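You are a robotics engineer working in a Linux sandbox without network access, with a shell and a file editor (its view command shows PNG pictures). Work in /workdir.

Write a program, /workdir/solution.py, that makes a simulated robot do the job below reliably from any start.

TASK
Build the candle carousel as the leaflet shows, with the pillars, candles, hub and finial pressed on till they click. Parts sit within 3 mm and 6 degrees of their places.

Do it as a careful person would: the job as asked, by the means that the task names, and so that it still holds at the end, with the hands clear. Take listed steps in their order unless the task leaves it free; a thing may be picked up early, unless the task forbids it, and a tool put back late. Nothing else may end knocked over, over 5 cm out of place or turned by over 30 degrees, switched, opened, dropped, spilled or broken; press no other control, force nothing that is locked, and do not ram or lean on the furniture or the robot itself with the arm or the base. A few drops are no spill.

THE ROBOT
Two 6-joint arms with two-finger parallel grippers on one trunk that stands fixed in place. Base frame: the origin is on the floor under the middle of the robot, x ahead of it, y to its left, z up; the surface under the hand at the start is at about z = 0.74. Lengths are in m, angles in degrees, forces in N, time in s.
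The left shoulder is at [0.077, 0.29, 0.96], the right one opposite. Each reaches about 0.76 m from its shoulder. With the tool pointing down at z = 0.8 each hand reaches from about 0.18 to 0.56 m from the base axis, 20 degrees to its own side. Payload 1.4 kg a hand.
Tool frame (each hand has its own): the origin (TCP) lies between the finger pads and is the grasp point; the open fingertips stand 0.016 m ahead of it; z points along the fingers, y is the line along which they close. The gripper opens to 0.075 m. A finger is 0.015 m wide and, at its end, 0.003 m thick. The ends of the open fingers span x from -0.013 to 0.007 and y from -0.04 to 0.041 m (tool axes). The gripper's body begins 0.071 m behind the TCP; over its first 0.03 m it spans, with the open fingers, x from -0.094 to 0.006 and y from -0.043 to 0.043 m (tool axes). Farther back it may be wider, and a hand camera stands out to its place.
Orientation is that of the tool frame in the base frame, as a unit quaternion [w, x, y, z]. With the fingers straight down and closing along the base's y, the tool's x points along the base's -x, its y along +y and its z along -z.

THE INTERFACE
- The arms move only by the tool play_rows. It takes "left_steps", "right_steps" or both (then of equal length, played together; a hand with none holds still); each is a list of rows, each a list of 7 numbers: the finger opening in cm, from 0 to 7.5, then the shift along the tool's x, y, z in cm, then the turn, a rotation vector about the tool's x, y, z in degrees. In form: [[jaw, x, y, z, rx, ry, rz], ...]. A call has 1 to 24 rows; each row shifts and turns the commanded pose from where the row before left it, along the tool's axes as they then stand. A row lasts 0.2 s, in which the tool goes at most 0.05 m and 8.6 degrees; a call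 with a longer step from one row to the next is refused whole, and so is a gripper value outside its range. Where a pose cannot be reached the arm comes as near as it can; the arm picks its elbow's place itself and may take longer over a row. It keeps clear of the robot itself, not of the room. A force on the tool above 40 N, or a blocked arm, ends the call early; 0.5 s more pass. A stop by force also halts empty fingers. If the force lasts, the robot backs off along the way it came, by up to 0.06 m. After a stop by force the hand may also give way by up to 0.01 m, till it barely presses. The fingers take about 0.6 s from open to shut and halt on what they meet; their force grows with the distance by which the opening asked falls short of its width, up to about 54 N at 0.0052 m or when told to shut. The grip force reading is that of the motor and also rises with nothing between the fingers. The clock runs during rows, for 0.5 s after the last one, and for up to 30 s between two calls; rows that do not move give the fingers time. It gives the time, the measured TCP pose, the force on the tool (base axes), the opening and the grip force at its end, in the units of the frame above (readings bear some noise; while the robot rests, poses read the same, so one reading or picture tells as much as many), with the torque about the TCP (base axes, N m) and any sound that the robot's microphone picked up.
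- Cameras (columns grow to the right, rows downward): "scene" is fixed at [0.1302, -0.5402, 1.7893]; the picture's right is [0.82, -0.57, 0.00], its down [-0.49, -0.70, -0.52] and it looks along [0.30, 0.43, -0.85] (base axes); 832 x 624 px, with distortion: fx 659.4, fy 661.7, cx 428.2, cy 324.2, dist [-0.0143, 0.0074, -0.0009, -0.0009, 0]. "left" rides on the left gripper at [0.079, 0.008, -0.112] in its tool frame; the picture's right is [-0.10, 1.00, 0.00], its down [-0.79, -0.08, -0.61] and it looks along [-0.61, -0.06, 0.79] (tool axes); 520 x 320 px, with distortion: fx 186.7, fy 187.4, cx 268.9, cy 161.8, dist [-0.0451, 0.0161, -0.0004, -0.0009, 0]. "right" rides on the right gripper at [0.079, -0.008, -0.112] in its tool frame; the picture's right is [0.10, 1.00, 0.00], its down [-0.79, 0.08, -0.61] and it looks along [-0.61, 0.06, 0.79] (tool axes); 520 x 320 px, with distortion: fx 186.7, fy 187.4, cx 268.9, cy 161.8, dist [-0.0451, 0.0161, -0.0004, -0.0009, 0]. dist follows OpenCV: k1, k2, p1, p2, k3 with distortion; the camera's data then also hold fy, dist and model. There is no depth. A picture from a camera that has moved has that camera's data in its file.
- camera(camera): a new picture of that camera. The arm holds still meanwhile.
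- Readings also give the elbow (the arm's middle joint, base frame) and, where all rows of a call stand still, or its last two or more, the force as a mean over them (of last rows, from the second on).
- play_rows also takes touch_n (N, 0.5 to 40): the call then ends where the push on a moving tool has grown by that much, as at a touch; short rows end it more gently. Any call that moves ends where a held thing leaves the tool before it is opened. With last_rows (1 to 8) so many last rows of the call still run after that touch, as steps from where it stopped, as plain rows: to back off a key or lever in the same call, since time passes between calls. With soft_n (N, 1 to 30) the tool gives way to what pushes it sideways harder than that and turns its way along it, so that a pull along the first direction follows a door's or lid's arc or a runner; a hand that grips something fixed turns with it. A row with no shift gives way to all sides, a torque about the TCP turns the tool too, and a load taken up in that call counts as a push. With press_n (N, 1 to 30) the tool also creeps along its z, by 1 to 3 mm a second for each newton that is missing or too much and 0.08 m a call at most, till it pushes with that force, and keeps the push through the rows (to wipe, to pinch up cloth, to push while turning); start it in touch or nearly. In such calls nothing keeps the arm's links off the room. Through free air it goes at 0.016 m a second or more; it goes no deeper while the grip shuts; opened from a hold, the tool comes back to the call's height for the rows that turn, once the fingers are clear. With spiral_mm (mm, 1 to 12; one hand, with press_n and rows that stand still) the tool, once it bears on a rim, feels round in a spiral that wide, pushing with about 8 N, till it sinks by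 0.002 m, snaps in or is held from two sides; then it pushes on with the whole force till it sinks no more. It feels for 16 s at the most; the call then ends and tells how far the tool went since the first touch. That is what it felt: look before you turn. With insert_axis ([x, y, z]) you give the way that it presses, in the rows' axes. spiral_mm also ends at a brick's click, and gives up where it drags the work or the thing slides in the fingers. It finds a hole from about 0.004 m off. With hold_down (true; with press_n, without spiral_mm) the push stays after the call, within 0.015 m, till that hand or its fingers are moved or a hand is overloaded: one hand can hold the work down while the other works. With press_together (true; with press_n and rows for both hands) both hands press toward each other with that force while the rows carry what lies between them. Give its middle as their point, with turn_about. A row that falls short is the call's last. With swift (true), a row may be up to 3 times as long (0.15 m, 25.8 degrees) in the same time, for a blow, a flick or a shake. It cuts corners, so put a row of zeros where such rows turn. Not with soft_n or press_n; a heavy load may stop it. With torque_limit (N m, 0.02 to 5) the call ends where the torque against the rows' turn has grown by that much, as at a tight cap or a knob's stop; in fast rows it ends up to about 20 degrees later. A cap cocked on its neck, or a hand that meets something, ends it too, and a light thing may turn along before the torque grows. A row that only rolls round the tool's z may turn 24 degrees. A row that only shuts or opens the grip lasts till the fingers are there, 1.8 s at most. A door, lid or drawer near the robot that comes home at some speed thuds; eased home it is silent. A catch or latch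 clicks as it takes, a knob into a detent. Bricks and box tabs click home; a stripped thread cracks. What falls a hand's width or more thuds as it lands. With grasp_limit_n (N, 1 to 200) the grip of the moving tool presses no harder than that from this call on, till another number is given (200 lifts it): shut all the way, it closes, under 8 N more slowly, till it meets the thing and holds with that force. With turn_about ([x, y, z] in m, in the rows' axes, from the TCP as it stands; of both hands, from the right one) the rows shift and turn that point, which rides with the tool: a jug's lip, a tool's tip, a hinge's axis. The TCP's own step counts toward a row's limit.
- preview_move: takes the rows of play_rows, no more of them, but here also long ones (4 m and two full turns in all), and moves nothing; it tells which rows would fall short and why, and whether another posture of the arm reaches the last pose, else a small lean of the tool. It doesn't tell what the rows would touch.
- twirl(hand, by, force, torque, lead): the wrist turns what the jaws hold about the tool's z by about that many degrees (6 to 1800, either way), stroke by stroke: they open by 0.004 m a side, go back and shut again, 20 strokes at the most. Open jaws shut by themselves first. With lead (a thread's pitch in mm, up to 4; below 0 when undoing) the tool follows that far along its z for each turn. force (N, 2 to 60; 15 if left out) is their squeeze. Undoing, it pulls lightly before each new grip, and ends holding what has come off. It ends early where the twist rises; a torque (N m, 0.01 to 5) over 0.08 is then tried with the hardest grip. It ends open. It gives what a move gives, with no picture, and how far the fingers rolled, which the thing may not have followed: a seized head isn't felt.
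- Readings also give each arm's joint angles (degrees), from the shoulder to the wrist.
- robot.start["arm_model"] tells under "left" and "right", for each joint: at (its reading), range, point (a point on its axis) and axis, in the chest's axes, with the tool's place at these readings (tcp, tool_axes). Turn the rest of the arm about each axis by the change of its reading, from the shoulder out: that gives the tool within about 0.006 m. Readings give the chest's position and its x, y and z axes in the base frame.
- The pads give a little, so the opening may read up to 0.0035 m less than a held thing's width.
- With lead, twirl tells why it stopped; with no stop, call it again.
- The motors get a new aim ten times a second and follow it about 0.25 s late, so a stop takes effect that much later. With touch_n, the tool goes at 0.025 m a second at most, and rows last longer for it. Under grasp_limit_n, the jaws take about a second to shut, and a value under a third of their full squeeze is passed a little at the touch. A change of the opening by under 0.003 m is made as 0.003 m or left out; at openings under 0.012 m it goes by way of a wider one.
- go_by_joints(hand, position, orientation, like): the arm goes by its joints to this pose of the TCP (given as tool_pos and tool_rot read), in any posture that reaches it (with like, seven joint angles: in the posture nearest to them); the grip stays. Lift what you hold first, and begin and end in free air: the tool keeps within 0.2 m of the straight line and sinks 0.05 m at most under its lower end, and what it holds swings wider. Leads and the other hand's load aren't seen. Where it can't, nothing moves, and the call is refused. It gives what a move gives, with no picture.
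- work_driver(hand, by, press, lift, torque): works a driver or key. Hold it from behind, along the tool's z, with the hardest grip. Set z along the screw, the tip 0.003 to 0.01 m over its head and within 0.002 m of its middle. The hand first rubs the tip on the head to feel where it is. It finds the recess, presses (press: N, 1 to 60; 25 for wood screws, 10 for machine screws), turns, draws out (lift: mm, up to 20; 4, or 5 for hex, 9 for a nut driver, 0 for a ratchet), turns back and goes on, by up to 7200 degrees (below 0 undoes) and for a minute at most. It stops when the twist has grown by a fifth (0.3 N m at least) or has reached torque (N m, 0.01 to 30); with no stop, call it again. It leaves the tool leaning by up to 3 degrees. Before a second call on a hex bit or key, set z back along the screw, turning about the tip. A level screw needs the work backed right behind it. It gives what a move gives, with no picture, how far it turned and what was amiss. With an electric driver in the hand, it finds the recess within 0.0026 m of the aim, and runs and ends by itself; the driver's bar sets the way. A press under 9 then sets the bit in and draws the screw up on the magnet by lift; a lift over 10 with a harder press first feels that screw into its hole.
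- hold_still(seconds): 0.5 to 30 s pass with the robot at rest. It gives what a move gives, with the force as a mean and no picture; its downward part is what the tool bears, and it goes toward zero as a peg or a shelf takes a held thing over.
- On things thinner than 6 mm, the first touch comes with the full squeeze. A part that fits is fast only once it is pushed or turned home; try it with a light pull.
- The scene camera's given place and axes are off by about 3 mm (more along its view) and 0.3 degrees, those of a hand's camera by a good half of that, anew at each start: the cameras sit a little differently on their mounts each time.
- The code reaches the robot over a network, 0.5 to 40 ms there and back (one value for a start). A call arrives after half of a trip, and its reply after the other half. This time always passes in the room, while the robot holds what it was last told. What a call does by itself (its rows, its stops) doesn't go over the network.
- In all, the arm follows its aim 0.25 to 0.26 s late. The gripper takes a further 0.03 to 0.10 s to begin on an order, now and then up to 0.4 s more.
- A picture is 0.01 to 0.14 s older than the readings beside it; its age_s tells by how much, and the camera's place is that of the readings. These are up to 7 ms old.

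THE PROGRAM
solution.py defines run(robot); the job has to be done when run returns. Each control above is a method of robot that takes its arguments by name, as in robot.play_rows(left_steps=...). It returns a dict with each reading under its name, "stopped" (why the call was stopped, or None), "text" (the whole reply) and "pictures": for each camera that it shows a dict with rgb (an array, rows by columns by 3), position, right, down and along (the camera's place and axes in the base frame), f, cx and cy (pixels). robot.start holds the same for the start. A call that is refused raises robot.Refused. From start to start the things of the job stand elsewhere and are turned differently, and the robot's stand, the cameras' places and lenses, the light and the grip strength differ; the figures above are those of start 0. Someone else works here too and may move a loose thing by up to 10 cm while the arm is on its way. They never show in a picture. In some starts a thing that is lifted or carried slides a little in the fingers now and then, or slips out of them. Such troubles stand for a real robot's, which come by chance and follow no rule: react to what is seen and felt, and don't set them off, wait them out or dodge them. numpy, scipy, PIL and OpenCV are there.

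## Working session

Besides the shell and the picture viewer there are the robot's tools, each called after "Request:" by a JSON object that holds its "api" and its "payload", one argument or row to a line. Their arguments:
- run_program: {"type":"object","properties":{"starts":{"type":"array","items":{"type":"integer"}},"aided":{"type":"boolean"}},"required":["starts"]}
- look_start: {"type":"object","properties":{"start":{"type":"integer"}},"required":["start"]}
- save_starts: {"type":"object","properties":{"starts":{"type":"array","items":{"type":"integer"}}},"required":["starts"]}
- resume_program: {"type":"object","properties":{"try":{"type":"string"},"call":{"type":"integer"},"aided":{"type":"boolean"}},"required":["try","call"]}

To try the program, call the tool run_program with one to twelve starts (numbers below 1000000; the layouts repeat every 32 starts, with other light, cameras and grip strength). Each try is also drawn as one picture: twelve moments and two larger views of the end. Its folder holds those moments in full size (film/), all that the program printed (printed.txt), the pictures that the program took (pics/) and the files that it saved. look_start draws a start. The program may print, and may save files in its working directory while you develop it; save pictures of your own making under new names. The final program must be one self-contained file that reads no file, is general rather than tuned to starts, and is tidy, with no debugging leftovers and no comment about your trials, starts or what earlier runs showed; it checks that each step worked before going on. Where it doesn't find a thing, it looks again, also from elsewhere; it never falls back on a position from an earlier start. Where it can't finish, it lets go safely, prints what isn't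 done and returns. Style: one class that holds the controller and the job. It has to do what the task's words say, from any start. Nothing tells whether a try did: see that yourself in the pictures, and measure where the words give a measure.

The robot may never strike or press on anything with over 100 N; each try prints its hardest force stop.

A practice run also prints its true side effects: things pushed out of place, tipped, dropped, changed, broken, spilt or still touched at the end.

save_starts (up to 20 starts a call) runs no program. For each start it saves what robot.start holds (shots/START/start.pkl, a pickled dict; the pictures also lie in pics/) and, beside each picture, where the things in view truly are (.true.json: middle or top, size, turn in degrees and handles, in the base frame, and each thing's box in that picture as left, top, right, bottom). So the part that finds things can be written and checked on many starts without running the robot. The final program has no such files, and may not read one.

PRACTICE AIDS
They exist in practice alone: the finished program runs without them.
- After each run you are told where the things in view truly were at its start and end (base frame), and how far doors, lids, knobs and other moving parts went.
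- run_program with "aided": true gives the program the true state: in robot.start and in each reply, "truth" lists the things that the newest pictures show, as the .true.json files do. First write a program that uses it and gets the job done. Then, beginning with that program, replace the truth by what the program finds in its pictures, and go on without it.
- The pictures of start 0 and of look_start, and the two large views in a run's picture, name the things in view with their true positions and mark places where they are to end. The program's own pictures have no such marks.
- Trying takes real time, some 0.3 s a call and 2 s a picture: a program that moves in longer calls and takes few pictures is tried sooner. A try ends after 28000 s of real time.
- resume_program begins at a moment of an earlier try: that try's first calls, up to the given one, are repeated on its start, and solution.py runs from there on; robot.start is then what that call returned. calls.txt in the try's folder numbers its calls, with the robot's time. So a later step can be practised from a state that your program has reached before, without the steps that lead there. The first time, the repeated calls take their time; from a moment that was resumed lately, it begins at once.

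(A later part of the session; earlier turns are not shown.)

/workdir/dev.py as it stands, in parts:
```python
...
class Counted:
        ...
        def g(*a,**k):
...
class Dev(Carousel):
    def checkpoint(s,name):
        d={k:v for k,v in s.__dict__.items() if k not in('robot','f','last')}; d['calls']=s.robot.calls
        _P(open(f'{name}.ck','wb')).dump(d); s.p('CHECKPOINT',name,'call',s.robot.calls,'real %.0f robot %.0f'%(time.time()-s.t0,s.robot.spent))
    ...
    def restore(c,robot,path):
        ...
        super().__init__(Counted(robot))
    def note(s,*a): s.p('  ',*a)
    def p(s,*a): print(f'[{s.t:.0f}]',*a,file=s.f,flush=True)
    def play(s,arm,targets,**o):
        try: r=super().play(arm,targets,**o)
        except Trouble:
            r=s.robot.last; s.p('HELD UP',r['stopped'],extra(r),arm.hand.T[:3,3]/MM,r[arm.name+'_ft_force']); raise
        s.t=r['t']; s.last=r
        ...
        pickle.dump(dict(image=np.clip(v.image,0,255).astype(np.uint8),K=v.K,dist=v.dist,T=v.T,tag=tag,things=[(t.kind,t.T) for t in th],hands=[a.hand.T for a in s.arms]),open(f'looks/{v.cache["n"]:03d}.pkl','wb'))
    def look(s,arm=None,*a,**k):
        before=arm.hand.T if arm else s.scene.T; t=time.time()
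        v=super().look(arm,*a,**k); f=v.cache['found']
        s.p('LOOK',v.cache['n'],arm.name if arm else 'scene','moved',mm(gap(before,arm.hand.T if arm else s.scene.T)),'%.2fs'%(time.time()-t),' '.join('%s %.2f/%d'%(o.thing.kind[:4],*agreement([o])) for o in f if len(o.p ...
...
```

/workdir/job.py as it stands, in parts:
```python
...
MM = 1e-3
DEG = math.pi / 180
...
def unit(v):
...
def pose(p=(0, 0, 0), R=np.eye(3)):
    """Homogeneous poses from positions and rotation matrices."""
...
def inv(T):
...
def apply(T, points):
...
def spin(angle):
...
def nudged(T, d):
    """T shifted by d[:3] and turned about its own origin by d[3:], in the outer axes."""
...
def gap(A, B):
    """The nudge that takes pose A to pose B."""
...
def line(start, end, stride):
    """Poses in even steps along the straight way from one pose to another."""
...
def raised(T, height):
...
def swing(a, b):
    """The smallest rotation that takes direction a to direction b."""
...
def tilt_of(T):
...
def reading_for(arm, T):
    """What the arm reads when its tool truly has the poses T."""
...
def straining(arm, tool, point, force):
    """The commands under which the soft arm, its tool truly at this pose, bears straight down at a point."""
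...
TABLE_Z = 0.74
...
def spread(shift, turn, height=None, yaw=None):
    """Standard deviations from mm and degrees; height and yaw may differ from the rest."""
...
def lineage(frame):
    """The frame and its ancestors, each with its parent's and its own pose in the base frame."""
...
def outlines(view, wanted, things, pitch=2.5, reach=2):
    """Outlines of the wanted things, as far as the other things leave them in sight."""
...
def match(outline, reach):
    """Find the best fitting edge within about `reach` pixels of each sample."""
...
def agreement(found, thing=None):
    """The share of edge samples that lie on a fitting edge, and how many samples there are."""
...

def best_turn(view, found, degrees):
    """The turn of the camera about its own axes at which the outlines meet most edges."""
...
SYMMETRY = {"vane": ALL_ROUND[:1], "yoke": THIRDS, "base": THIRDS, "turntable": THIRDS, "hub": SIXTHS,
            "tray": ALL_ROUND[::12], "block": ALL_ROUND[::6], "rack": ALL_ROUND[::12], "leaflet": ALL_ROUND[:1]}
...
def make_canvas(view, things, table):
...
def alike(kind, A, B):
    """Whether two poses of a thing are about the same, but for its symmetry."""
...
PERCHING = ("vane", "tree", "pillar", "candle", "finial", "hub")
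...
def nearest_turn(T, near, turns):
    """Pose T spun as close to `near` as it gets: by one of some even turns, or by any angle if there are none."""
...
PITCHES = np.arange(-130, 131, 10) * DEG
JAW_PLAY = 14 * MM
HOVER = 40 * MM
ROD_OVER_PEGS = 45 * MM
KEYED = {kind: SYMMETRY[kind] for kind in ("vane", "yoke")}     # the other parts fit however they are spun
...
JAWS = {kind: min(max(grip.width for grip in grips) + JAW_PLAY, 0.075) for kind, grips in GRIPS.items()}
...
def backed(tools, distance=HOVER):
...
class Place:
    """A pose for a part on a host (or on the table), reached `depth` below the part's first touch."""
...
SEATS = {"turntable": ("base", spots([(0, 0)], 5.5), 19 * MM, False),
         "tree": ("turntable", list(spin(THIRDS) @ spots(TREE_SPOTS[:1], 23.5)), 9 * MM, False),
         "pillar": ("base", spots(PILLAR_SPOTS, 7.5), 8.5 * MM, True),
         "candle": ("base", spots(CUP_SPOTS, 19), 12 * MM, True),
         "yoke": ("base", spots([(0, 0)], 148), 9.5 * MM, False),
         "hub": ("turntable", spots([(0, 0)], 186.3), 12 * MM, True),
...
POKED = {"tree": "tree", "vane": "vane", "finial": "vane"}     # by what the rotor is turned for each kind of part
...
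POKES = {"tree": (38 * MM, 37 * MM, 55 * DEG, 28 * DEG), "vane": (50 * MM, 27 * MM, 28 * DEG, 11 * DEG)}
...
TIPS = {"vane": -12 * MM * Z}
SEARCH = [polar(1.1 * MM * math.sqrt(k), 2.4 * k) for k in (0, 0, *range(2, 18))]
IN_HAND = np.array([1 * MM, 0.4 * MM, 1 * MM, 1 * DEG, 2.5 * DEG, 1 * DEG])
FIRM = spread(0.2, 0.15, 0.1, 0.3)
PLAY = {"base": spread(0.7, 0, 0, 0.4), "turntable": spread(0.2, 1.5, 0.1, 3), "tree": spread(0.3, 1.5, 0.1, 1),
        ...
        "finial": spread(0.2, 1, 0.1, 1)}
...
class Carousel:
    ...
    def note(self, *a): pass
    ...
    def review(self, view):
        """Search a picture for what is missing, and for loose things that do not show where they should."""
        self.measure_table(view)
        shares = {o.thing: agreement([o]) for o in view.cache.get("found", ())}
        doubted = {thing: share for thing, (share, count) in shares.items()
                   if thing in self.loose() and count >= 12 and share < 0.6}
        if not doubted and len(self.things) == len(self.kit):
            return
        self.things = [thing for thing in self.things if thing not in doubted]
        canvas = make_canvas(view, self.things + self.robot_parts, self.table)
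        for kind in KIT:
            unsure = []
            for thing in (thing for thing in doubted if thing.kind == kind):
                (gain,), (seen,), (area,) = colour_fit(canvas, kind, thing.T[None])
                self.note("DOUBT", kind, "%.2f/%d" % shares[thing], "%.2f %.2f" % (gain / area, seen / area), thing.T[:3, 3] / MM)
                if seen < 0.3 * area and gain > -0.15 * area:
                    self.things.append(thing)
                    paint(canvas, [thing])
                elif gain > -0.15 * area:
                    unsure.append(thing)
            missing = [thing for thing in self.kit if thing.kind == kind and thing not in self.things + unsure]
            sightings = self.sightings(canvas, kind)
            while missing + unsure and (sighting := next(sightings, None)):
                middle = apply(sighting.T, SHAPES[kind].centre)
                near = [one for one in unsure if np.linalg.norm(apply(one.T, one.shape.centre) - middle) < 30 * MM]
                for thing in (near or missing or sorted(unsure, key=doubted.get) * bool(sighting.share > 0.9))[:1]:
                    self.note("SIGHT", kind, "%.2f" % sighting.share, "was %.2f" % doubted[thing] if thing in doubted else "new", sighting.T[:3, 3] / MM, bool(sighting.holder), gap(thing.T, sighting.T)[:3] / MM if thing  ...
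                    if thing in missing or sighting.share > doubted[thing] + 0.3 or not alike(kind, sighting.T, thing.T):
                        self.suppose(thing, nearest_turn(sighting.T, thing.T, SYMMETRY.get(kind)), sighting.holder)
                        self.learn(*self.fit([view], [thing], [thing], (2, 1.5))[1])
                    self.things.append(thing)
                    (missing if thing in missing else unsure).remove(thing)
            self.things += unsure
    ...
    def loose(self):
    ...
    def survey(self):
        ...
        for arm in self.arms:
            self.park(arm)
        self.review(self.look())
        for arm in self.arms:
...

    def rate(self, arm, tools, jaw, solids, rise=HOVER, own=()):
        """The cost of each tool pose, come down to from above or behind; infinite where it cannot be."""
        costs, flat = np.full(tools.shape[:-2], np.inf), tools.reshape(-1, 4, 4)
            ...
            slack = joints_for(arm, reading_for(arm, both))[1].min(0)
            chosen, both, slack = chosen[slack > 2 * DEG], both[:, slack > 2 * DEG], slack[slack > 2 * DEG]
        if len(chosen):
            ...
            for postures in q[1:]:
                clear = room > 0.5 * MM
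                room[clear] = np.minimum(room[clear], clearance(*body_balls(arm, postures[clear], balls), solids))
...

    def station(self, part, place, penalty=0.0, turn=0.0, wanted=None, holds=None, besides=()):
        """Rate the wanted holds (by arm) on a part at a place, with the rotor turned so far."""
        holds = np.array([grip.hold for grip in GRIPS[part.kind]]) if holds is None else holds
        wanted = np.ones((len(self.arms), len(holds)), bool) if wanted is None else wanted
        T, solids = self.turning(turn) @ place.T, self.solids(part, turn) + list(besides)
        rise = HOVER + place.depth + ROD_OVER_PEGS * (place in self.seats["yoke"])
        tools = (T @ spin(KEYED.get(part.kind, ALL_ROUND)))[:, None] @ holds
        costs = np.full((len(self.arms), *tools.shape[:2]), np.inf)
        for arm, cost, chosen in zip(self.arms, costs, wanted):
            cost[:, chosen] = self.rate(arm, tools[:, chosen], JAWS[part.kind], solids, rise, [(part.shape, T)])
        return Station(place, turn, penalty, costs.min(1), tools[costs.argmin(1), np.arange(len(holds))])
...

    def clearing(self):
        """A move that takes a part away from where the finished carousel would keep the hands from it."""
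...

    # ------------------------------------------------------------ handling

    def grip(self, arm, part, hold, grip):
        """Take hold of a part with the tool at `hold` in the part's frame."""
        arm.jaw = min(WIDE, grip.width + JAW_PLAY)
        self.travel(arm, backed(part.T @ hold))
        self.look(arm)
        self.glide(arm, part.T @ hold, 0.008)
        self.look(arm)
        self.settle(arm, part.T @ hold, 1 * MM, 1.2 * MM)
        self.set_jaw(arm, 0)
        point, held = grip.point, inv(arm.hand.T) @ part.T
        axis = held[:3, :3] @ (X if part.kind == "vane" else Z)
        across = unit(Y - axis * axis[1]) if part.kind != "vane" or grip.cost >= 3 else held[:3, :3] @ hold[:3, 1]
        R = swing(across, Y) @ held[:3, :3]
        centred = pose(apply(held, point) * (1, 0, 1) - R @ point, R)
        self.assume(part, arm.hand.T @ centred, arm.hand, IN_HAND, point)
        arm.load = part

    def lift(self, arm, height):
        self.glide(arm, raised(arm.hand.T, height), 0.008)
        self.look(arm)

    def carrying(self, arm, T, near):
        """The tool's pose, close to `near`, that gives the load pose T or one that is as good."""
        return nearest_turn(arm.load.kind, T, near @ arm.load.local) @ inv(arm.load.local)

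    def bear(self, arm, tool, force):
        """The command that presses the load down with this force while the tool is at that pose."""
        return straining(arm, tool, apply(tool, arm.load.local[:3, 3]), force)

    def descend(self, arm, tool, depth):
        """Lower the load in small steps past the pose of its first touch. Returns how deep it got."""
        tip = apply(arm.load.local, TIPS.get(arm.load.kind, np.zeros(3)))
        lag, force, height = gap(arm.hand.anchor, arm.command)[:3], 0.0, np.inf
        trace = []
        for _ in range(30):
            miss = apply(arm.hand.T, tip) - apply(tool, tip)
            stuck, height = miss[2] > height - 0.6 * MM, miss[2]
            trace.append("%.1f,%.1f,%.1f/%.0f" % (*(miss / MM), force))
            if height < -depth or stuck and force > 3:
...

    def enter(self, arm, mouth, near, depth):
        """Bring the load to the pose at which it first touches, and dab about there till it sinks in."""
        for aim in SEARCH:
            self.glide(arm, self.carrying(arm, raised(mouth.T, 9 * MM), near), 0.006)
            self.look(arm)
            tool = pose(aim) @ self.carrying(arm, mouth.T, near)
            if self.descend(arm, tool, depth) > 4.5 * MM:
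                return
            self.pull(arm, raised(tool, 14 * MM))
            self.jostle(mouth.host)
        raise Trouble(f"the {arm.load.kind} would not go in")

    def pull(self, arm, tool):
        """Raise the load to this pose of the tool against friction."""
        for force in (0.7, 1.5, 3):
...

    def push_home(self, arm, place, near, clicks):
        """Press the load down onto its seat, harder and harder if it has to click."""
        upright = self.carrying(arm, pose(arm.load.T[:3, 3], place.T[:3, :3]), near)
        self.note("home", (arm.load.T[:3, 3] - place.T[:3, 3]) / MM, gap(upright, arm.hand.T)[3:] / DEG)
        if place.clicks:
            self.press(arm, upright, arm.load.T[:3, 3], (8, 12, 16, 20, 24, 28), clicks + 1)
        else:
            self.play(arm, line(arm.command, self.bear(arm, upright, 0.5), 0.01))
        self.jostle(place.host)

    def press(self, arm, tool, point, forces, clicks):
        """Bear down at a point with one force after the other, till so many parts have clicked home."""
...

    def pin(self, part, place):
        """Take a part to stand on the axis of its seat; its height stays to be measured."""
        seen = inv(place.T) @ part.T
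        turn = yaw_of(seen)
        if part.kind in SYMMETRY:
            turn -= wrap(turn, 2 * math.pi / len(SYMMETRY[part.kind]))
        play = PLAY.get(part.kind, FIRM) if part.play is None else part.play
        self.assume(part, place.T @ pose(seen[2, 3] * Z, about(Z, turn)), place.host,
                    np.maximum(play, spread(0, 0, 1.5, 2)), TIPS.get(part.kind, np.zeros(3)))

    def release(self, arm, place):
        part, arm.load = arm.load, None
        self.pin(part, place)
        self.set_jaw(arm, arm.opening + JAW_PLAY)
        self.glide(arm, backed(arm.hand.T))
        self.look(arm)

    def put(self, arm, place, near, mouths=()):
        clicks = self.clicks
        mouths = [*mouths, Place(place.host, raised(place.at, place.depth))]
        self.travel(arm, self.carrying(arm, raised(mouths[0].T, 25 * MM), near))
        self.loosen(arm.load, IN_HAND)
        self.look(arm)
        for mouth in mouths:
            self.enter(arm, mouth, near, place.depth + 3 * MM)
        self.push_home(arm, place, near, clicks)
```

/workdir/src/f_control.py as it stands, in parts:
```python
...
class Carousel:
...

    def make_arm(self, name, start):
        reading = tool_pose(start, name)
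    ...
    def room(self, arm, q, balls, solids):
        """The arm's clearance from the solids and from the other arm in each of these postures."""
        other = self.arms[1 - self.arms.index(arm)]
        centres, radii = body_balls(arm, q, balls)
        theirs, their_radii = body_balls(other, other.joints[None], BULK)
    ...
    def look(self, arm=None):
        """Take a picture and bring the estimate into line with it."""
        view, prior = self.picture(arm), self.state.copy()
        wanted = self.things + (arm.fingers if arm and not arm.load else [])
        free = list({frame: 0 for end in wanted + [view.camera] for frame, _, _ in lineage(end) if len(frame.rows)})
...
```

```bash
cd /workdir && python3 - <<'E'
p='src/i_job.py'; s=open(p).read()
keep=s[s.index('    def bear('):s.index('    def enter(')]
keep2=s[s.index('    def pull('):s.index('    def push_home(')]
keep3=s[s.index('    def press('):s.index('    def pin(')]
s='''    # ------------------------------------------------------------ handling

    def engage(self, arm, jaw):
        """Get the other arm out of the way and choose this one's opening."""
        self.park(self.other(arm))
        arm.jaw = jaw

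    def confirm(self, arm, part):
        """Look at a loose part from close by and tell whether it lies about where it was taken to."""
        expected, view = part.T, self.look(arm)
        self.review(view)
        self.note("confirm", part.kind, "%.2f/%d" % agreement(view.cache["found"], part), part in self.things, gap(expected, part.T)[:3] / MM, gap(expected, part.T)[3:] / DEG)
        return part in self.things and alike(part.kind, expected, part.T)

    def grasp(self, move):
        """Shut the jaws on a part. Returns False, with nothing touched, if it does not lie as the move expects."""
        arm, part, grip, jaw = move.arm, move.part, move.grip, JAWS[move.part.kind]
        self.engage(arm, jaw)
        self.travel(arm, backed(part.T @ move.hold))
        if not self.confirm(arm, part) or np.isinf(self.rate(arm, part.T @ move.hold, jaw, self.solids(part), ease=1)):
            return False
        self.glide(arm, part.T @ move.hold, 0.008)
        view = self.look(arm)
        self.note("near", "%.2f/%d" % agreement(view.cache["found"], part))
        if not shows(view, part, 0.3):
            self.glide(arm, backed(arm.hand.T))
            return False
        self.settle(arm, part.T @ move.hold, 1 * MM, 1.2 * MM)
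        self.set_jaw(arm, 0)
        self.note("shut", round(arm.opening / MM, 1), round(grip.width / MM, 1), gap(part.T @ move.hold, arm.hand.T)[:3] / MM)
        if abs(arm.opening + PAD_GIVE - grip.width) > 4 * MM:
            self.let_go(arm, jaw)
            raise Trouble(f"the jaws missed the {part.kind}")
        point, held = apply(move.hold @ inv(grip.hold), grip.point), inv(arm.hand.T) @ part.T
        across = held[:3, 1] * np.sign(held[1, 1]) if part.kind == "vane" else unit(Y - held[:3, 2] * held[1, 2])
        R = swing(across, Y) @ held[:3, :3]
        self.assume(part, arm.hand.T @ pose(apply(held, point) * (1, 0, 1) - R @ point, R), arm.hand, IN_HAND, point)
        arm.load = part
        return True

    def let_go(self, arm, jaw):
        arm.load = None
        self.set_jaw(arm, jaw)
        self.glide(arm, backed(arm.hand.T))

    def check_load(self, arm):
        """Look at what the hand holds and find it anew if it has slid. Tells whether it has stayed put."""
        part, before, view = arm.load, arm.load.local, self.look(arm)
        self.note("load", "%.2f/%d" % agreement(view.cache["found"], part))
        if not shows(view, part, 0.5):
            slides = self.rng.normal(size=(4000, 6)) * SLIDE * self.rng.uniform(0.2, 1, (4000, 1))
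            poses = arm.hand.T @ nudged(pose(), slides) @ before
            canvas = make_canvas(view, [thing for thing in self.things if thing is not part] + self.robot_parts, self.table)
            self.things.remove(part)
            self.probe.kind, self.probe.shape = part.kind, part.shape
            sighting = self.best_sighting(canvas, poses, arm.hand, 0)
            self.things.append(part)
            self.note("SLID?", "%.2f" % sighting.share, gap(before, inv(arm.hand.T) @ sighting.T)[:3] / MM if sighting.share else "", gap(before, inv(arm.hand.T) @ sighting.T)[3:] / DEG if sighting.share else "")
            if sighting.share > agreement(view.cache["found"], part)[0] + 0.15:
                T = nearest_turn(sighting.T, part.T, SYMMETRY.get(part.kind))
                self.assume(part, T, arm.hand, IN_HAND, apply(inv(T), arm.hand.T[:3, 3]))
                self.align(view)
        change = gap(before, part.local)
        return np.linalg.norm(change[:3]) < 4 * MM and np.linalg.norm(change[3:]) < 5 * DEG

    def carrying(self, arm, T, near):
        """The tool's pose, close to `near`, that gives the load pose T or one that is as good."""
        return nearest_turn(T, near @ arm.load.local, KEYED.get(arm.load.kind)) @ inv(arm.load.local)

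'''+keep+'''    def enter(self, arm, mouth, near, depth):
        """Bring the load to the pose at which it first touches, and dab about there till it sinks in."""
        for aim in SEARCH:
            self.glide(arm, self.carrying(arm, raised(mouth.T, 9 * MM), near), 0.006)
            self.check_load(arm)
            tool = pose(aim) @ self.carrying(arm, mouth.T, near)
            if self.descend(arm, tool, depth) > 4.5 * MM:
                return
            self.pull(arm, raised(tool, 14 * MM))
            self.jostle(mouth.host)
            self.loosen(arm.load, IN_HAND / 2)
        raise Trouble(f"the {arm.load.kind} would not go in")

'''+keep2+'''    def push_home(self, arm, place, near, clicks):
        """Press the load down onto its seat; if it has to click, harder and harder till so many parts have."""
        upright = self.carrying(arm, pose(arm.load.T[:3, 3], place.T[:3, :3]), near)
        self.note("home", (arm.load.T[:3, 3] - place.T[:3, 3]) / MM, gap(upright, arm.hand.T)[3:] / DEG)
        if place.clicks:
            self.press(arm, upright, arm.load.T[:3, 3], (8, 12, 16, 20, 24, 28), clicks)
        else:
            self.play(arm, line(arm.command, self.bear(arm, upright, 0.5), 0.01))
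        self.jostle(place.host)

'''+keep3+'''    def pin(self, part, place):
        """Take a part to stand on the axis of its place; its height stays to be measured."""
        seen = inv(place.T) @ part.T
        play = PLAY.get(part.kind, FIRM) if part.play is None else part.play
        self.assume(part, raised(nearest_turn(place.T, part.T, KEYED.get(part.kind)), seen[2, 3]), place.host,
                    np.maximum(play, spread(0, 0, 1.5, 2)), TIPS.get(part.kind, np.zeros(3)))

    def release(self, arm, place):
        """Let go of the load, and count it as built in if it is seen to sit in a seat."""
        part = arm.load
        if place.host is None:
            self.suppose(part, part.T)
        else:
            self.pin(part, place)
        if place in self.seats["yoke"]:
            self.first("turntable").play = GUIDED
            self.pin(self.first("turntable"), self.seats["turntable"][0])
        self.let_go(arm, arm.opening + JAW_PLAY)
        view = self.picture(arm)
        if place in self.seats["turntable"] + self.seats["hub"]:
            self.find_spin(view, part, math.pi / len(SYMMETRY[part.kind]))
        self.align(view)
        height = (inv(place.T) @ part.T)[2, 3]
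        self.note("RELEASED", part.kind, "%.2f/%d" % agreement(view.cache["found"], part), (inv(place.T) @ part.T)[:3, 3] / MM, "tilt %.1f" % (tilt_of(inv(place.T) @ part.T) / DEG))
        part.seat = place if place in self.seats[part.kind] and shows(view, part, 0.4) and height < 2.5 * MM else None
        self.review(view)

    def deliver(self, arm, wish=None):
        """Put the load at the place wished for, or else wherever it can be gripped anew."""
        for _ in range(3):
            place, near = self.destination(arm, wish)
            mouths = [Place(place.host, raised(place.at, place.depth))]
            if place in self.seats["yoke"]:
                rod = self.first("turntable")
                mouths.insert(0, Place(rod, inv(rod.T) @ pose(apply(rod.T, ROD_TOP), place.T[:3, :3])))
            self.travel(arm, self.carrying(arm, raised(mouths[0].T, 25 * MM), near))
            self.loosen(arm.load, IN_HAND)
            if self.check_load(arm):
                break
        clicks = self.clicks
        if place.host is None:
            self.glide(arm, self.carrying(arm, raised(place.T, 9 * MM), near), 0.006)
            self.descend(arm, self.carrying(arm, place.T, near), 0.5 * MM)
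        else:
            for mouth in mouths:
                self.enter(arm, mouth, near, place.depth + 3 * MM)
            self.push_home(arm, place, near, clicks + 1)
        self.release(arm, place)

    def carry(self, move):
        """Take a part to the place that a move names."""
        self.note("MOVE", move.part.kind, move.arm.name, "cost %.1f" % move.cost, "from", move.part.T[:3, 3] / MM, "to", move.place.host.kind if move.place.host else "table", move.place.T[:3, 3] / MM, "grip", move.grip.point / MM, move.grip.hold[:3, 2].round(2), "askew" * bool(move.grip.becomes))
        if self.grasp(move):
            self.glide(move.arm, raised(move.arm.hand.T, HOVER), 0.008)
            self.check_load(move.arm)
            self.deliver(move.arm, move.place)

    def turn_rotor(self, kind, turn):
        """Push one of the rotor's trees or vanes along with a fingertip."""
        move, rotor = self.plan_poke(kind, turn), self.first("turntable")
        self.note("POKE", kind, round(turn / DEG), "cost %.1f" % move.cost)
        if move.arm is None:
            raise Trouble("the rotor cannot be turned")
        arm, (lead, touch) = move.arm, np.copysign(POKES[kind][2:], turn)
        offset = move.hold[:3, 3] - self.poke_point(move.part, -lead)
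        self.engage(arm, 0)
        self.travel(arm, raised(move.hold, HOVER))
        self.look(arm)
        angles = np.r_[np.linspace(-lead, turn - touch, math.ceil(abs(turn + lead) / (5 * DEG))), turn - 0.8 * lead]
        tools = pose(offset + [self.poke_point(move.part, angle) for angle in angles], move.hold[:3, :3])
        self.glide(arm, tools[0], 0.008)
        self.settle(arm, tools[0], 2 * MM, 2 * MM)
        self.play(arm, list(reading_for(arm, tools)))
        self.glide(arm, raised(arm.hand.T, HOVER))
        rotor.anchor = rotor.anchor @ spin(turn)
        view = self.picture(arm)
        self.find_spin(view, rotor, 21 * DEG)
        self.align(view)

    def drag(self, part):
        """Slide a part that cannot be gripped where it lies under a fingertip to a better place."""
        move = self.plan_drag(part)
        if move.arm is None:
            self.things.remove(part)
            raise Trouble(f"the hands cannot get at the {part.kind}")
        self.note("DRAG", part.kind, move.arm.name, part.T[:3, 3] / MM, move.place.T[:3, 3] / MM, (part.T @ move.hold)[:3, 2].round(2))
        arm, shift = move.arm, pose(move.place.T[:3, 3] - part.T[:3, 3])
        self.engage(arm, 0)
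        self.travel(arm, raised(part.T @ move.hold, HOVER))
        if self.confirm(arm, part):
            start = raised(part.T @ move.hold, -2 * MM)
            self.glide(arm, raised(start, 8 * MM), 0.008)
            self.settle(arm, raised(start, 8 * MM), 2 * MM, 4 * MM)
            tools = [start] * 3 + line(start, shift @ start, 0.008)
            self.play(arm, line(arm.command, straining(arm, start, apply(start, FINGERTIP), 0), 0.008)
                      + [straining(arm, tool, apply(tool, FINGERTIP), min(2 + k, 4)) for k, tool in enumerate(tools)])
            self.play(arm, line(arm.command, reading_for(arm, raised(shift @ start, HOVER)), 0.012))
            self.suppose(part, shift @ part.T)
            self.confirm(arm, part)

    # ------------------------------------------------------------ the job

    def clicking(self):
        """The built-in parts that have to be clicked home."""
        return [thing for thing in self.kit if thing.seat and thing.seat.clicks]

    def press_again(self):
        """Grip and press the parts that click in turn, since one of them is heard not to be home."""
        parts = self.clicking()
        for part in sorted(parts, key=lambda thing: (thing.kind != "pillar", thing.kind == "candle")):
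            if self.clicks < len(parts):
                start = self.station(part, Place(None, part.T))
                move = self.cheapest(part, start, [start], [0])
                self.note("REPRESS", part.kind, move.cost, self.clicks, len(parts))
                if move.arm and self.grasp(move):
                    self.push_home(move.arm, part.seat, move.arm.hand.T, self.clicks + 1)
                    self.release(move.arm, part.seat)

    def advance(self, kind):
        """Do the next thing toward seating a part of this kind."""
        self.review(self.look())
        parts = [thing for thing in self.loose() if thing.kind == kind]
        if not parts:
            return self.search(kind)
        move = kind in ("turntable", "pillar", "yoke") and self.clearing() or self.choose(parts)
        if move.part is None:
            self.drag(parts[self.rng.integers(len(parts))])
        elif move.turn:
            self.turn_rotor(POKED[kind], np.clip(move.turn, -POKE, POKE))
        else:
            self.carry(move)

    def recover(self):
        """Get the hands empty and into free air after a setback."""
        for arm in self.arms:
            if arm.load and arm.opening < EMPTY:
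                self.assume(arm.load, arm.load.T, None, FIRM)
                self.things.remove(arm.load)
                self.fallen.add(arm.load.kind)
                arm.load = None
            elif arm.load:
                self.glide(arm, raised(arm.hand.T, HOVER), 0.008, pressing=True)
                self.check_load(arm)
                self.deliver(arm)

    def build(self):
        self.survey()
        setbacks = pressings = 0
        for _ in range(200):
            kind = next((kind for kind in SEATS if self.vacant(kind)), None)
            self.note("STEP", kind)
            try:
                self.recover()
                if self.clicks < len(self.clicking()) and pressings < 4:
                    pressings += 1
                    self.press_again()
                elif kind:
                    self.advance(kind)
                else:
                    break
            except Trouble as trouble:
                self.note("TROUBLE", trouble)
                setbacks += 1
                if setbacks > 15:
                    raise

    def run(self):
        try:
            self.build()
        except Trouble as trouble:
            print("Giving up:", trouble)
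        for arm in self.arms:
            self.park(arm)
        left = [f"{len(self.vacant(kind))} x {kind}" for kind in SEATS if self.vacant(kind)]
        print("Not built in: " + ", ".join(left) if left else "All parts are built in.")
'''
open(p,'w').write(s)

p='src/h_plan.py'; s=open(p).read()
s=s.replace('''    def rate(self, arm, tools, jaw, solids, rise=HOVER, own=()):
        """The cost of each tool pose, come down to from above or behind; infinite where it cannot be."""''','''    def rate(self, arm, tools, jaw, solids, rise=HOVER, own=(), ease=0):
        """The cost of each tool pose, come down to from above or behind; infinite where it cannot be.

        `ease` narrows the margins, for a pose that was rated before and has only changed a little.
        """
        least_slack, least_room = (2 - 2 * ease) * DEG, (0.5 - 1.5 * ease) * MM''')
s=s.replace("slack > 2 * DEG","slack > least_slack").replace("room > 0.5 * MM","room > least_room")
s=s.replace('''        rise = HOVER + place.depth + ROD_OVER_PEGS * (place in self.seats["yoke"])
''','').replace("JAWS[part.kind], solids, rise, [(part.shape, T)])","JAWS[part.kind], solids, self.rise(place), [(part.shape, T)])")
s=s.replace('''    def station(''','''    def rise(self, place):
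        """From how far above a part comes down to a place."""
        return HOVER + place.depth + ROD_OVER_PEGS * (place in self.seats["yoke"])

    def station(''').replace("wanted=None, holds=None, besides","wanted=None, besides").replace(" if holds is None else holds","").replace("Rate the wanted holds (by arm)","Rate the wanted grips (by arm)")
s=s.replace('''    def clearing(''','''    def destination(self, arm, wish):
        """The place, and the tool's pose there, for the load as it is held: the one wished for or a stop."""
        part, solids = arm.load, self.solids(arm.load)
        spins = spin(KEYED.get(part.kind, np.arange(72) * 5 * DEG)) @ inv(part.local)
        for count in (0, 40, 200):
            options = []
            for place, penalty in self.stops(part, count) if count else [(wish, 0)] * (wish is not None):
                costs = self.rate(arm, place.T @ spins, JAWS[part.kind], solids, self.rise(place), ease=1) + penalty
                options.append(Move(costs.min(), hold=place.T @ spins[costs.argmin()], place=place))
            best = min(options, default=Move())
            if best.cost < np.inf:
                return best.place, best.hold
        raise Trouble(f"there is no place for the {part.kind}")

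    def clearing(''')
open(p,'w').write(s)

p='src/e2_grips.py'; s=open(p).read()
s=s.replace("JAW_PLAY = 14 * MM\n","JAW_PLAY, PAD_GIVE = 14 * MM, 1.3 * MM\nFINGERTIP = np.array([-1, 0, 16]) * MM\n").replace("ROD_OVER_PEGS = 45 * MM","ROD_TOP, ROD_OVER_PEGS = 197 * MM * Z, 45 * MM")
s=s.replace("FIRM = spread","SLIDE = np.array([9 * MM, 0, 9 * MM, 0, 20 * DEG, 0])\nGUIDED = spread(0.2, 0.1, 0.1, 3)      # the turntable's play under the yoke\nFIRM = spread")
open(p,'w').write(s)

p='src/d_fit.py'; s=open(p).read()
s=s.replace('''def best_turn(''','''def shows(view, thing, least):
    """Whether a picture bears a thing's pose out, as far as it can tell."""
    share, count = agreement(view.cache["found"], thing)
    return share >= least or count < 12


def best_turn(''')
open(p,'w').write(s)

p='src/f_control.py'; s=open(p).read()
s=s.replace("        other = self.arms[1 - self.arms.index(arm)]\n","        other = self.other(arm)\n")
s=s.replace("    def make_arm(self","    def other(self, arm):\n        return self.arms[1 - self.arms.index(arm)]\n\n    def make_arm(self")
s=s.replace('''        """Take a picture and bring the estimate into line with it."""
        view, prior = self.picture(arm), self.state.copy()
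''','''        return self.align(self.picture(arm))

    def align(self, view):
        """Bring the estimate into line with a picture."""
        arm, prior = next((arm for arm in self.arms if arm.camera is view.camera), None), self.state.copy()
''')
s+='''
    def find_spin(self, view, thing, most):
        """Spin a thing, with what it bears, by the angle up to `most` at which a picture shows most of their edges."""
        riders = [rider for rider in self.things if any(frame is thing for frame, _, _ in lineage(rider))]
        anchors, merits = thing.anchor @ spin(np.arange(-most, most + 0.01, 3 * DEG)), []
        for thing.anchor in anchors:
            found = outlines(view, riders, self.things + self.robot_parts)
            for outline in found:
                match(outline, 2)
            merits.append(sum((o.trust * np.exp(-(o.offsets / 2.5) ** 2) - 0.3).sum() for o in found))
        self.note("spin", thing.kind, round(3 * int(np.argmax(merits)) - most / DEG), np.array(merits).astype(int) - int(max(merits)))
        thing.anchor = anchors[np.argmax(merits)]
        self.loosen(thing, spread(0, 0, 0, 3))
'''
open(p,'w').write(s)

p='src/g_find.py'; s=open(p).read()
s=s.replace('''        self.measure_table(view)
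''','''        self.measure_table(view)
        if self.first("leaflet") in self.things:
            beneath = inv(self.first("leaflet").T)
            self.things = [thing for thing in self.things if thing.kind == "leaflet" or thing not in self.loose()
                           or apply(beneath, thing.T[:3, 3])[0] < 0.02 or abs(apply(beneath, thing.T[:3, 3])[1]) > 0.23]
''')
s=s.replace('''            self.park(arm)
''','''            self.park(arm)
''')
s+='''        for kind in KIT:
            if kind in ("leaflet", "base") or kind in SEATS:
                self.search(kind, 6 if kind != "base" else 20)

    def search(self, kind, views=20):
        """Look for the missing things of a kind near where they were last, and from elsewhere."""
        for count in range(views):
            missing = [thing for thing in self.kit if thing.kind == kind and thing not in self.things]
            if not missing:
                return
            point = np.r_[self.rng.uniform(self.table[0] + 0.05, np.minimum(self.table[1], 0.8) - 0.08), TABLE_Z]
            if missing[0].T[2, 3] > 0 and count % 3 != 2 and count < 9:
                point[:2] = missing[0].T[:2, 3] + self.rng.normal(0, 0.015 * count, 2)
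            arm = self.arms[int(point[1] < self.rng.uniform(-0.1, 0.15))]
            self.note("SEARCH", kind, point / MM, arm.name)
            try:
                self.engage(arm, WIDE)
                self.travel(arm, self.vantage(arm, point, 0.25, 0.86 if kind in PERCHING else 0.97))
                self.review(self.look(arm))
            except Trouble:
                self.review(self.look())
'''
open(p,'w').write(s)

s=open('dev.py').read()
s=s.replace('''    def look(s,arm=None,*a,**k):
        before=arm.hand.T if arm else s.scene.T; t=time.time()
        v=super().look(arm,*a,**k); f=v.cache['found']''','''    def align(s,v):
        arm=next((a for a in s.arms if a.camera is v.camera),None); before=arm.hand.T if arm else s.scene.T; t=time.time()
        super().align(v); f=v.cache['found']''')
s=s.replace("    def note(s,*a): s.p('  ',*a)\n","""    def note(s,*a):
        if a[0]=='STEP':
            s.f.write('\\n'); s.checkpoint('c%d'%s.robot.calls); s.tried=[]
        s.p('  ',*a)
""")
open('dev.py','w').write(s)
E
cat > solution.py <<'E'
import sys; sys.path.insert(0,'/workdir')
from dev import *
import traceback
RESUME=None
def run(robot):
    if RESUME: s=Dev.restore(robot,'/workdir/runs/'+RESUME); s.survey=lambda:None
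    else: s=Dev(robot)
    s.verbose=False
    try: s.run()
    except Exception: s.p(traceback.format_exc()); print(traceback.format_exc()[-300:])
    print('real %.0fs robot %.0fs'%(time.time()-s.t0,s.t))
E
sed -i "s/if k not in('robot','f','last')}; d\['calls'\]/if k not in('robot','f','last','survey','tried')}; d['tried']=[]; d['calls']/" dev.py
python3 build.py; python3 -m pyflakes job.py 2>/dev/null | head; cat > t_mock.py <<'E'
"""dry run of the job on a known world with blind looks"""
from t_plan import *
s,rng=world(int(sys.argv[1])); s.survey=lambda:None; s.review=lambda v:None
for a in s.arms: a.hand.error[:]=0; s.park(a)
import job
def align(v): v.cache['found']=[]; return v
s.align=align; s.checkpoint=lambda n:None; job.PAD_GIVE=0
r=s.robot.r; old=r.play_rows
def play(**k):
    o=old(**k)
    for a in s.arms:
        if a.jaw==0: o[a.name+'_opening']=r.w
    return o
r.play_rows=play; r.w=0; g=s.grasp
def grasp(m): r.w=m.grip.width; return g(m)
s.grasp=grasp; pr=s.press
def press(*a): s.clicks+=1; pr(*a)
s.press=press; s.find_spin=lambda *a:None
s.run(); print(r.calls,r.r['t']); os.system("grep 'MOVE\\|TROUB\\|POKE\\|DRAG\\|REPR' log.txt | cut -c1-150")
E
OMP_NUM_THREADS=1 timeout 500 python3 t_mock.py 0 2>&1 | tail -50
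```

```text
[8]    MOVE turntable left cost 0.8 from [ 349.8 -339.2  741.1] to base [501.9  93.  745.5] grip [  0.   0. 100.] [ 0.9  0.  -0.3] 
[38]    MOVE tree right cost 1.5 from [ 484.6 -129.6  740.4] to turntable [483.8  64.2 761. ] grip [ 0.  0. 37.] [-0.6  0.  -0.8] 
[64]    MOVE tree left cost 0.7 from [299.3 -55.2 739.7] to turntable [486.1 123.1 760.9] grip [ 0.  0. 37.] [ 0.8  0.  -0.6] 
[94]    POKE tree 45 cost 0.7
[106]    MOVE tree left cost 0.9 from [271.3  -4.2 740.3] to turntable [526.9 116.1 760.9] grip [ 0.  0. 37.] [-0.2  0.  -1. ] 
[131]    MOVE pillar right cost 0.8 from [ 424.3 -200.7  749.8] to base [575.1  90.1 747.4] grip [ 0.  0. 85.] [ 0.9  0.  -0.5] 
[160]    MOVE pillar right cost 0.6 from [ 425.9 -148.5  749.8] to base [467.9 157.8 747.5] grip [ 0.  0. 85.] [ 0.8  0.  -0.6] 
[185]    MOVE pillar left cost 0.5 from [427.4 -96.7 749.8] to base [462.9  31.1 747.6] grip [ 0.  0. 85.] [ 0.9  0.  -0.5] 
[217]    MOVE candle left cost 0.6 from [ 370.9 -146.9  745.9] to base [554.4 176.  758.8] grip [ 0.  0. 45.] [ 0.6  0.  -0.8] 
[242]    MOVE candle right cost 0.6 from [372.5 -94.9 746. ] to base [547.7   6.1 759.1] grip [ 0.  0. 45.] [ 0.6  0.  -0.8] 
[270]    MOVE candle left cost 0.6 from [ 369.3 -198.9  745.9] to base [403.8  96.9 759.1] grip [ 0.  0. 45.] [ 0.8  0.  -0.6] 
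[303]    MOVE yoke right cost 4.3 from [ 619.  -358.8  740. ] to base [502.1  93.2 888. ] grip [ 0.  0. 19.] [ 0.7  0.2 -0.6] 
[339]    MOVE hub left cost 0.6 from [298.1  82.4 740.1] to turntable [502.1  93.2 923.7] grip [ 0.  0. 20.] [ 0.6  0.  -0.8] 
[369]    MOVE vane left cost 2.4 from [377.3 505.9 752.4] to hub [519.   84.6 946.3] grip [21.   0.   5.4] [ 0.6  0.2 -0.7] askew
[392]    MOVE vane left cost 2.3 from [483.8 380.5 764.3] to hub [518.1 103.5 946.3] grip [21.   0.   5.4] [ 0.6  0.  -0.8] 
[413]    MOVE vane left cost 2.7 from [686.3 534.5 752.5] to hub [485.4 101.9 946.4] grip [21.   0.   5.4] [-0.5  0.  -0.9] 
[437]    MOVE vane left cost 3.2 from [539.3 274.1 751.3] to hub [503.1  74.4 946.4] grip [21.   0.   5.4] [ 0.8  0.2 -0.6] askew
[461]    MOVE vane left cost 14.3 from [352.9 264.8 753.7] to table [438.5 526.5 752.3] grip [34.   0.   5.4] [ 0.   0.5 -0.9] askew
[481]    MOVE vane left cost 4.3 from [438.6 526.5 751.4] to hub [486.3  83.  946.4] grip [8.  0.  5.4] [-0.3  0.  -0.9] 
[506]    DRAG vane left [702.7 413.8 751.7] [582.7 413.8 751.7] [ 0.6  0.  -0.8]
[522]    POKE vane 60 cost 0.2
[532]    MOVE vane left cost 4.1 from [582.7 413.8 751.7] to hub [485.3 101.9 946.4] grip [21.   0.   5.4] [-0.5  0.4 -0.8] askew
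[557]    MOVE finial left cost 9.1 from [ 265.5 -140.4  748.3] to table [317.8 522.6 747.8] grip [ 0.  0. 20.] [-1.   0.   0.2] 
[579]    MOVE finial left cost 1.8 from [317.9 522.7 747. ] to hub [502.1  93.3 946.4] grip [ 0.  0. 20.] [ 0.9  0.  -0.3] 
All parts are built in.
433 613.8999999999999
```

Request:
{"api": "run_program", "payload": {
  "starts": [0],
  "aided": true
}}

```text
start 0: the program ran to its end; ended at 2832 s after 2014 calls; force stops 0; side effects: carousel rails tipped; picture: runs/039_start0/film.png
truly, at the start (base frame, m): carousel base middle [0.504, 0.101, 0.756], turned -93.0 degrees; turntable middle [0.311, -0.35, 0.83], turned -70.0 degrees; fir tree middle [0.485, -0.121, 0.771], turned -172.0 degrees; fir tree middle [0.272, 0.006, 0.771], turned 43.0 degrees; fir tree middle [0.299, -0.045, 0.771], turned -175.0 degrees; three-armed yoke middle [0.622, -0.37, 0.752], turned -167.0 degrees; vane middle [0.405, 0.566, 0.747], turned 64.0 degrees; vane middle [0.381, 0.321, 0.752], turned 61.0 degrees; vane middle [0.593, 0.293, 0.747], turned 10.0 degrees; vane middle [0.642, 0.541, 0.747], turned -177.0 degrees; vane middle [0.54, 0.39, 0.767], turned 0.0 degrees; vane middle [0.705, 0.375, 0.747], turned -95.0 degrees; pillar middle [0.428, -0.088, 0.825], turned -92.0 degrees; candle middle [0.373, -0.086, 0.783], turned -92.0 degrees; pillar middle [0.426, -0.14, 0.825], turned -92.0 degrees; candle middle [0.371, -0.138, 0.783], turned -92.0 degrees
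truly, at the end (base frame, m): carousel base middle [0.433, 0.055, 0.756], turned -57.0 degrees; turntable middle [0.432, 0.051, 0.845], turned 22.0 degrees; fir tree middle [0.445, 0.021, 0.8], turned -178.0 degrees; fir tree middle [0.399, 0.057, 0.801], turned 138.0 degrees; three-armed yoke middle [0.447, 0.057, 0.902], turned -62.0 degrees; vane middle [0.581, -0.092, 0.749], turned 110.0 degrees; vane middle [0.431, 0.152, 0.857], turned 5.0 degrees; vane middle [0.593, 0.292, 0.747], turned 10.0 degrees; vane middle [0.642, 0.541, 0.747], turned -177.0 degrees; vane middle [0.617, 0.032, 0.747], turned -171.0 degrees; vane middle [0.705, 0.375, 0.747], turned -95.0 degrees; pillar middle [0.369, 0.087, 0.824], turned -47.0 degrees; candle middle [0.52, 0.011, 0.797], turned -40.0 degrees; pillar middle [0.433, -0.021, 0.825], turned -46.0 degrees; candle middle [0.351, 0.001, 0.797], turned -36.0 degrees; pillar middle [0.495, 0.089, 0.825], turned -1.0 degrees
Not built in: 5 x vane, 1 x finial
real 2378s robot 2832s
```

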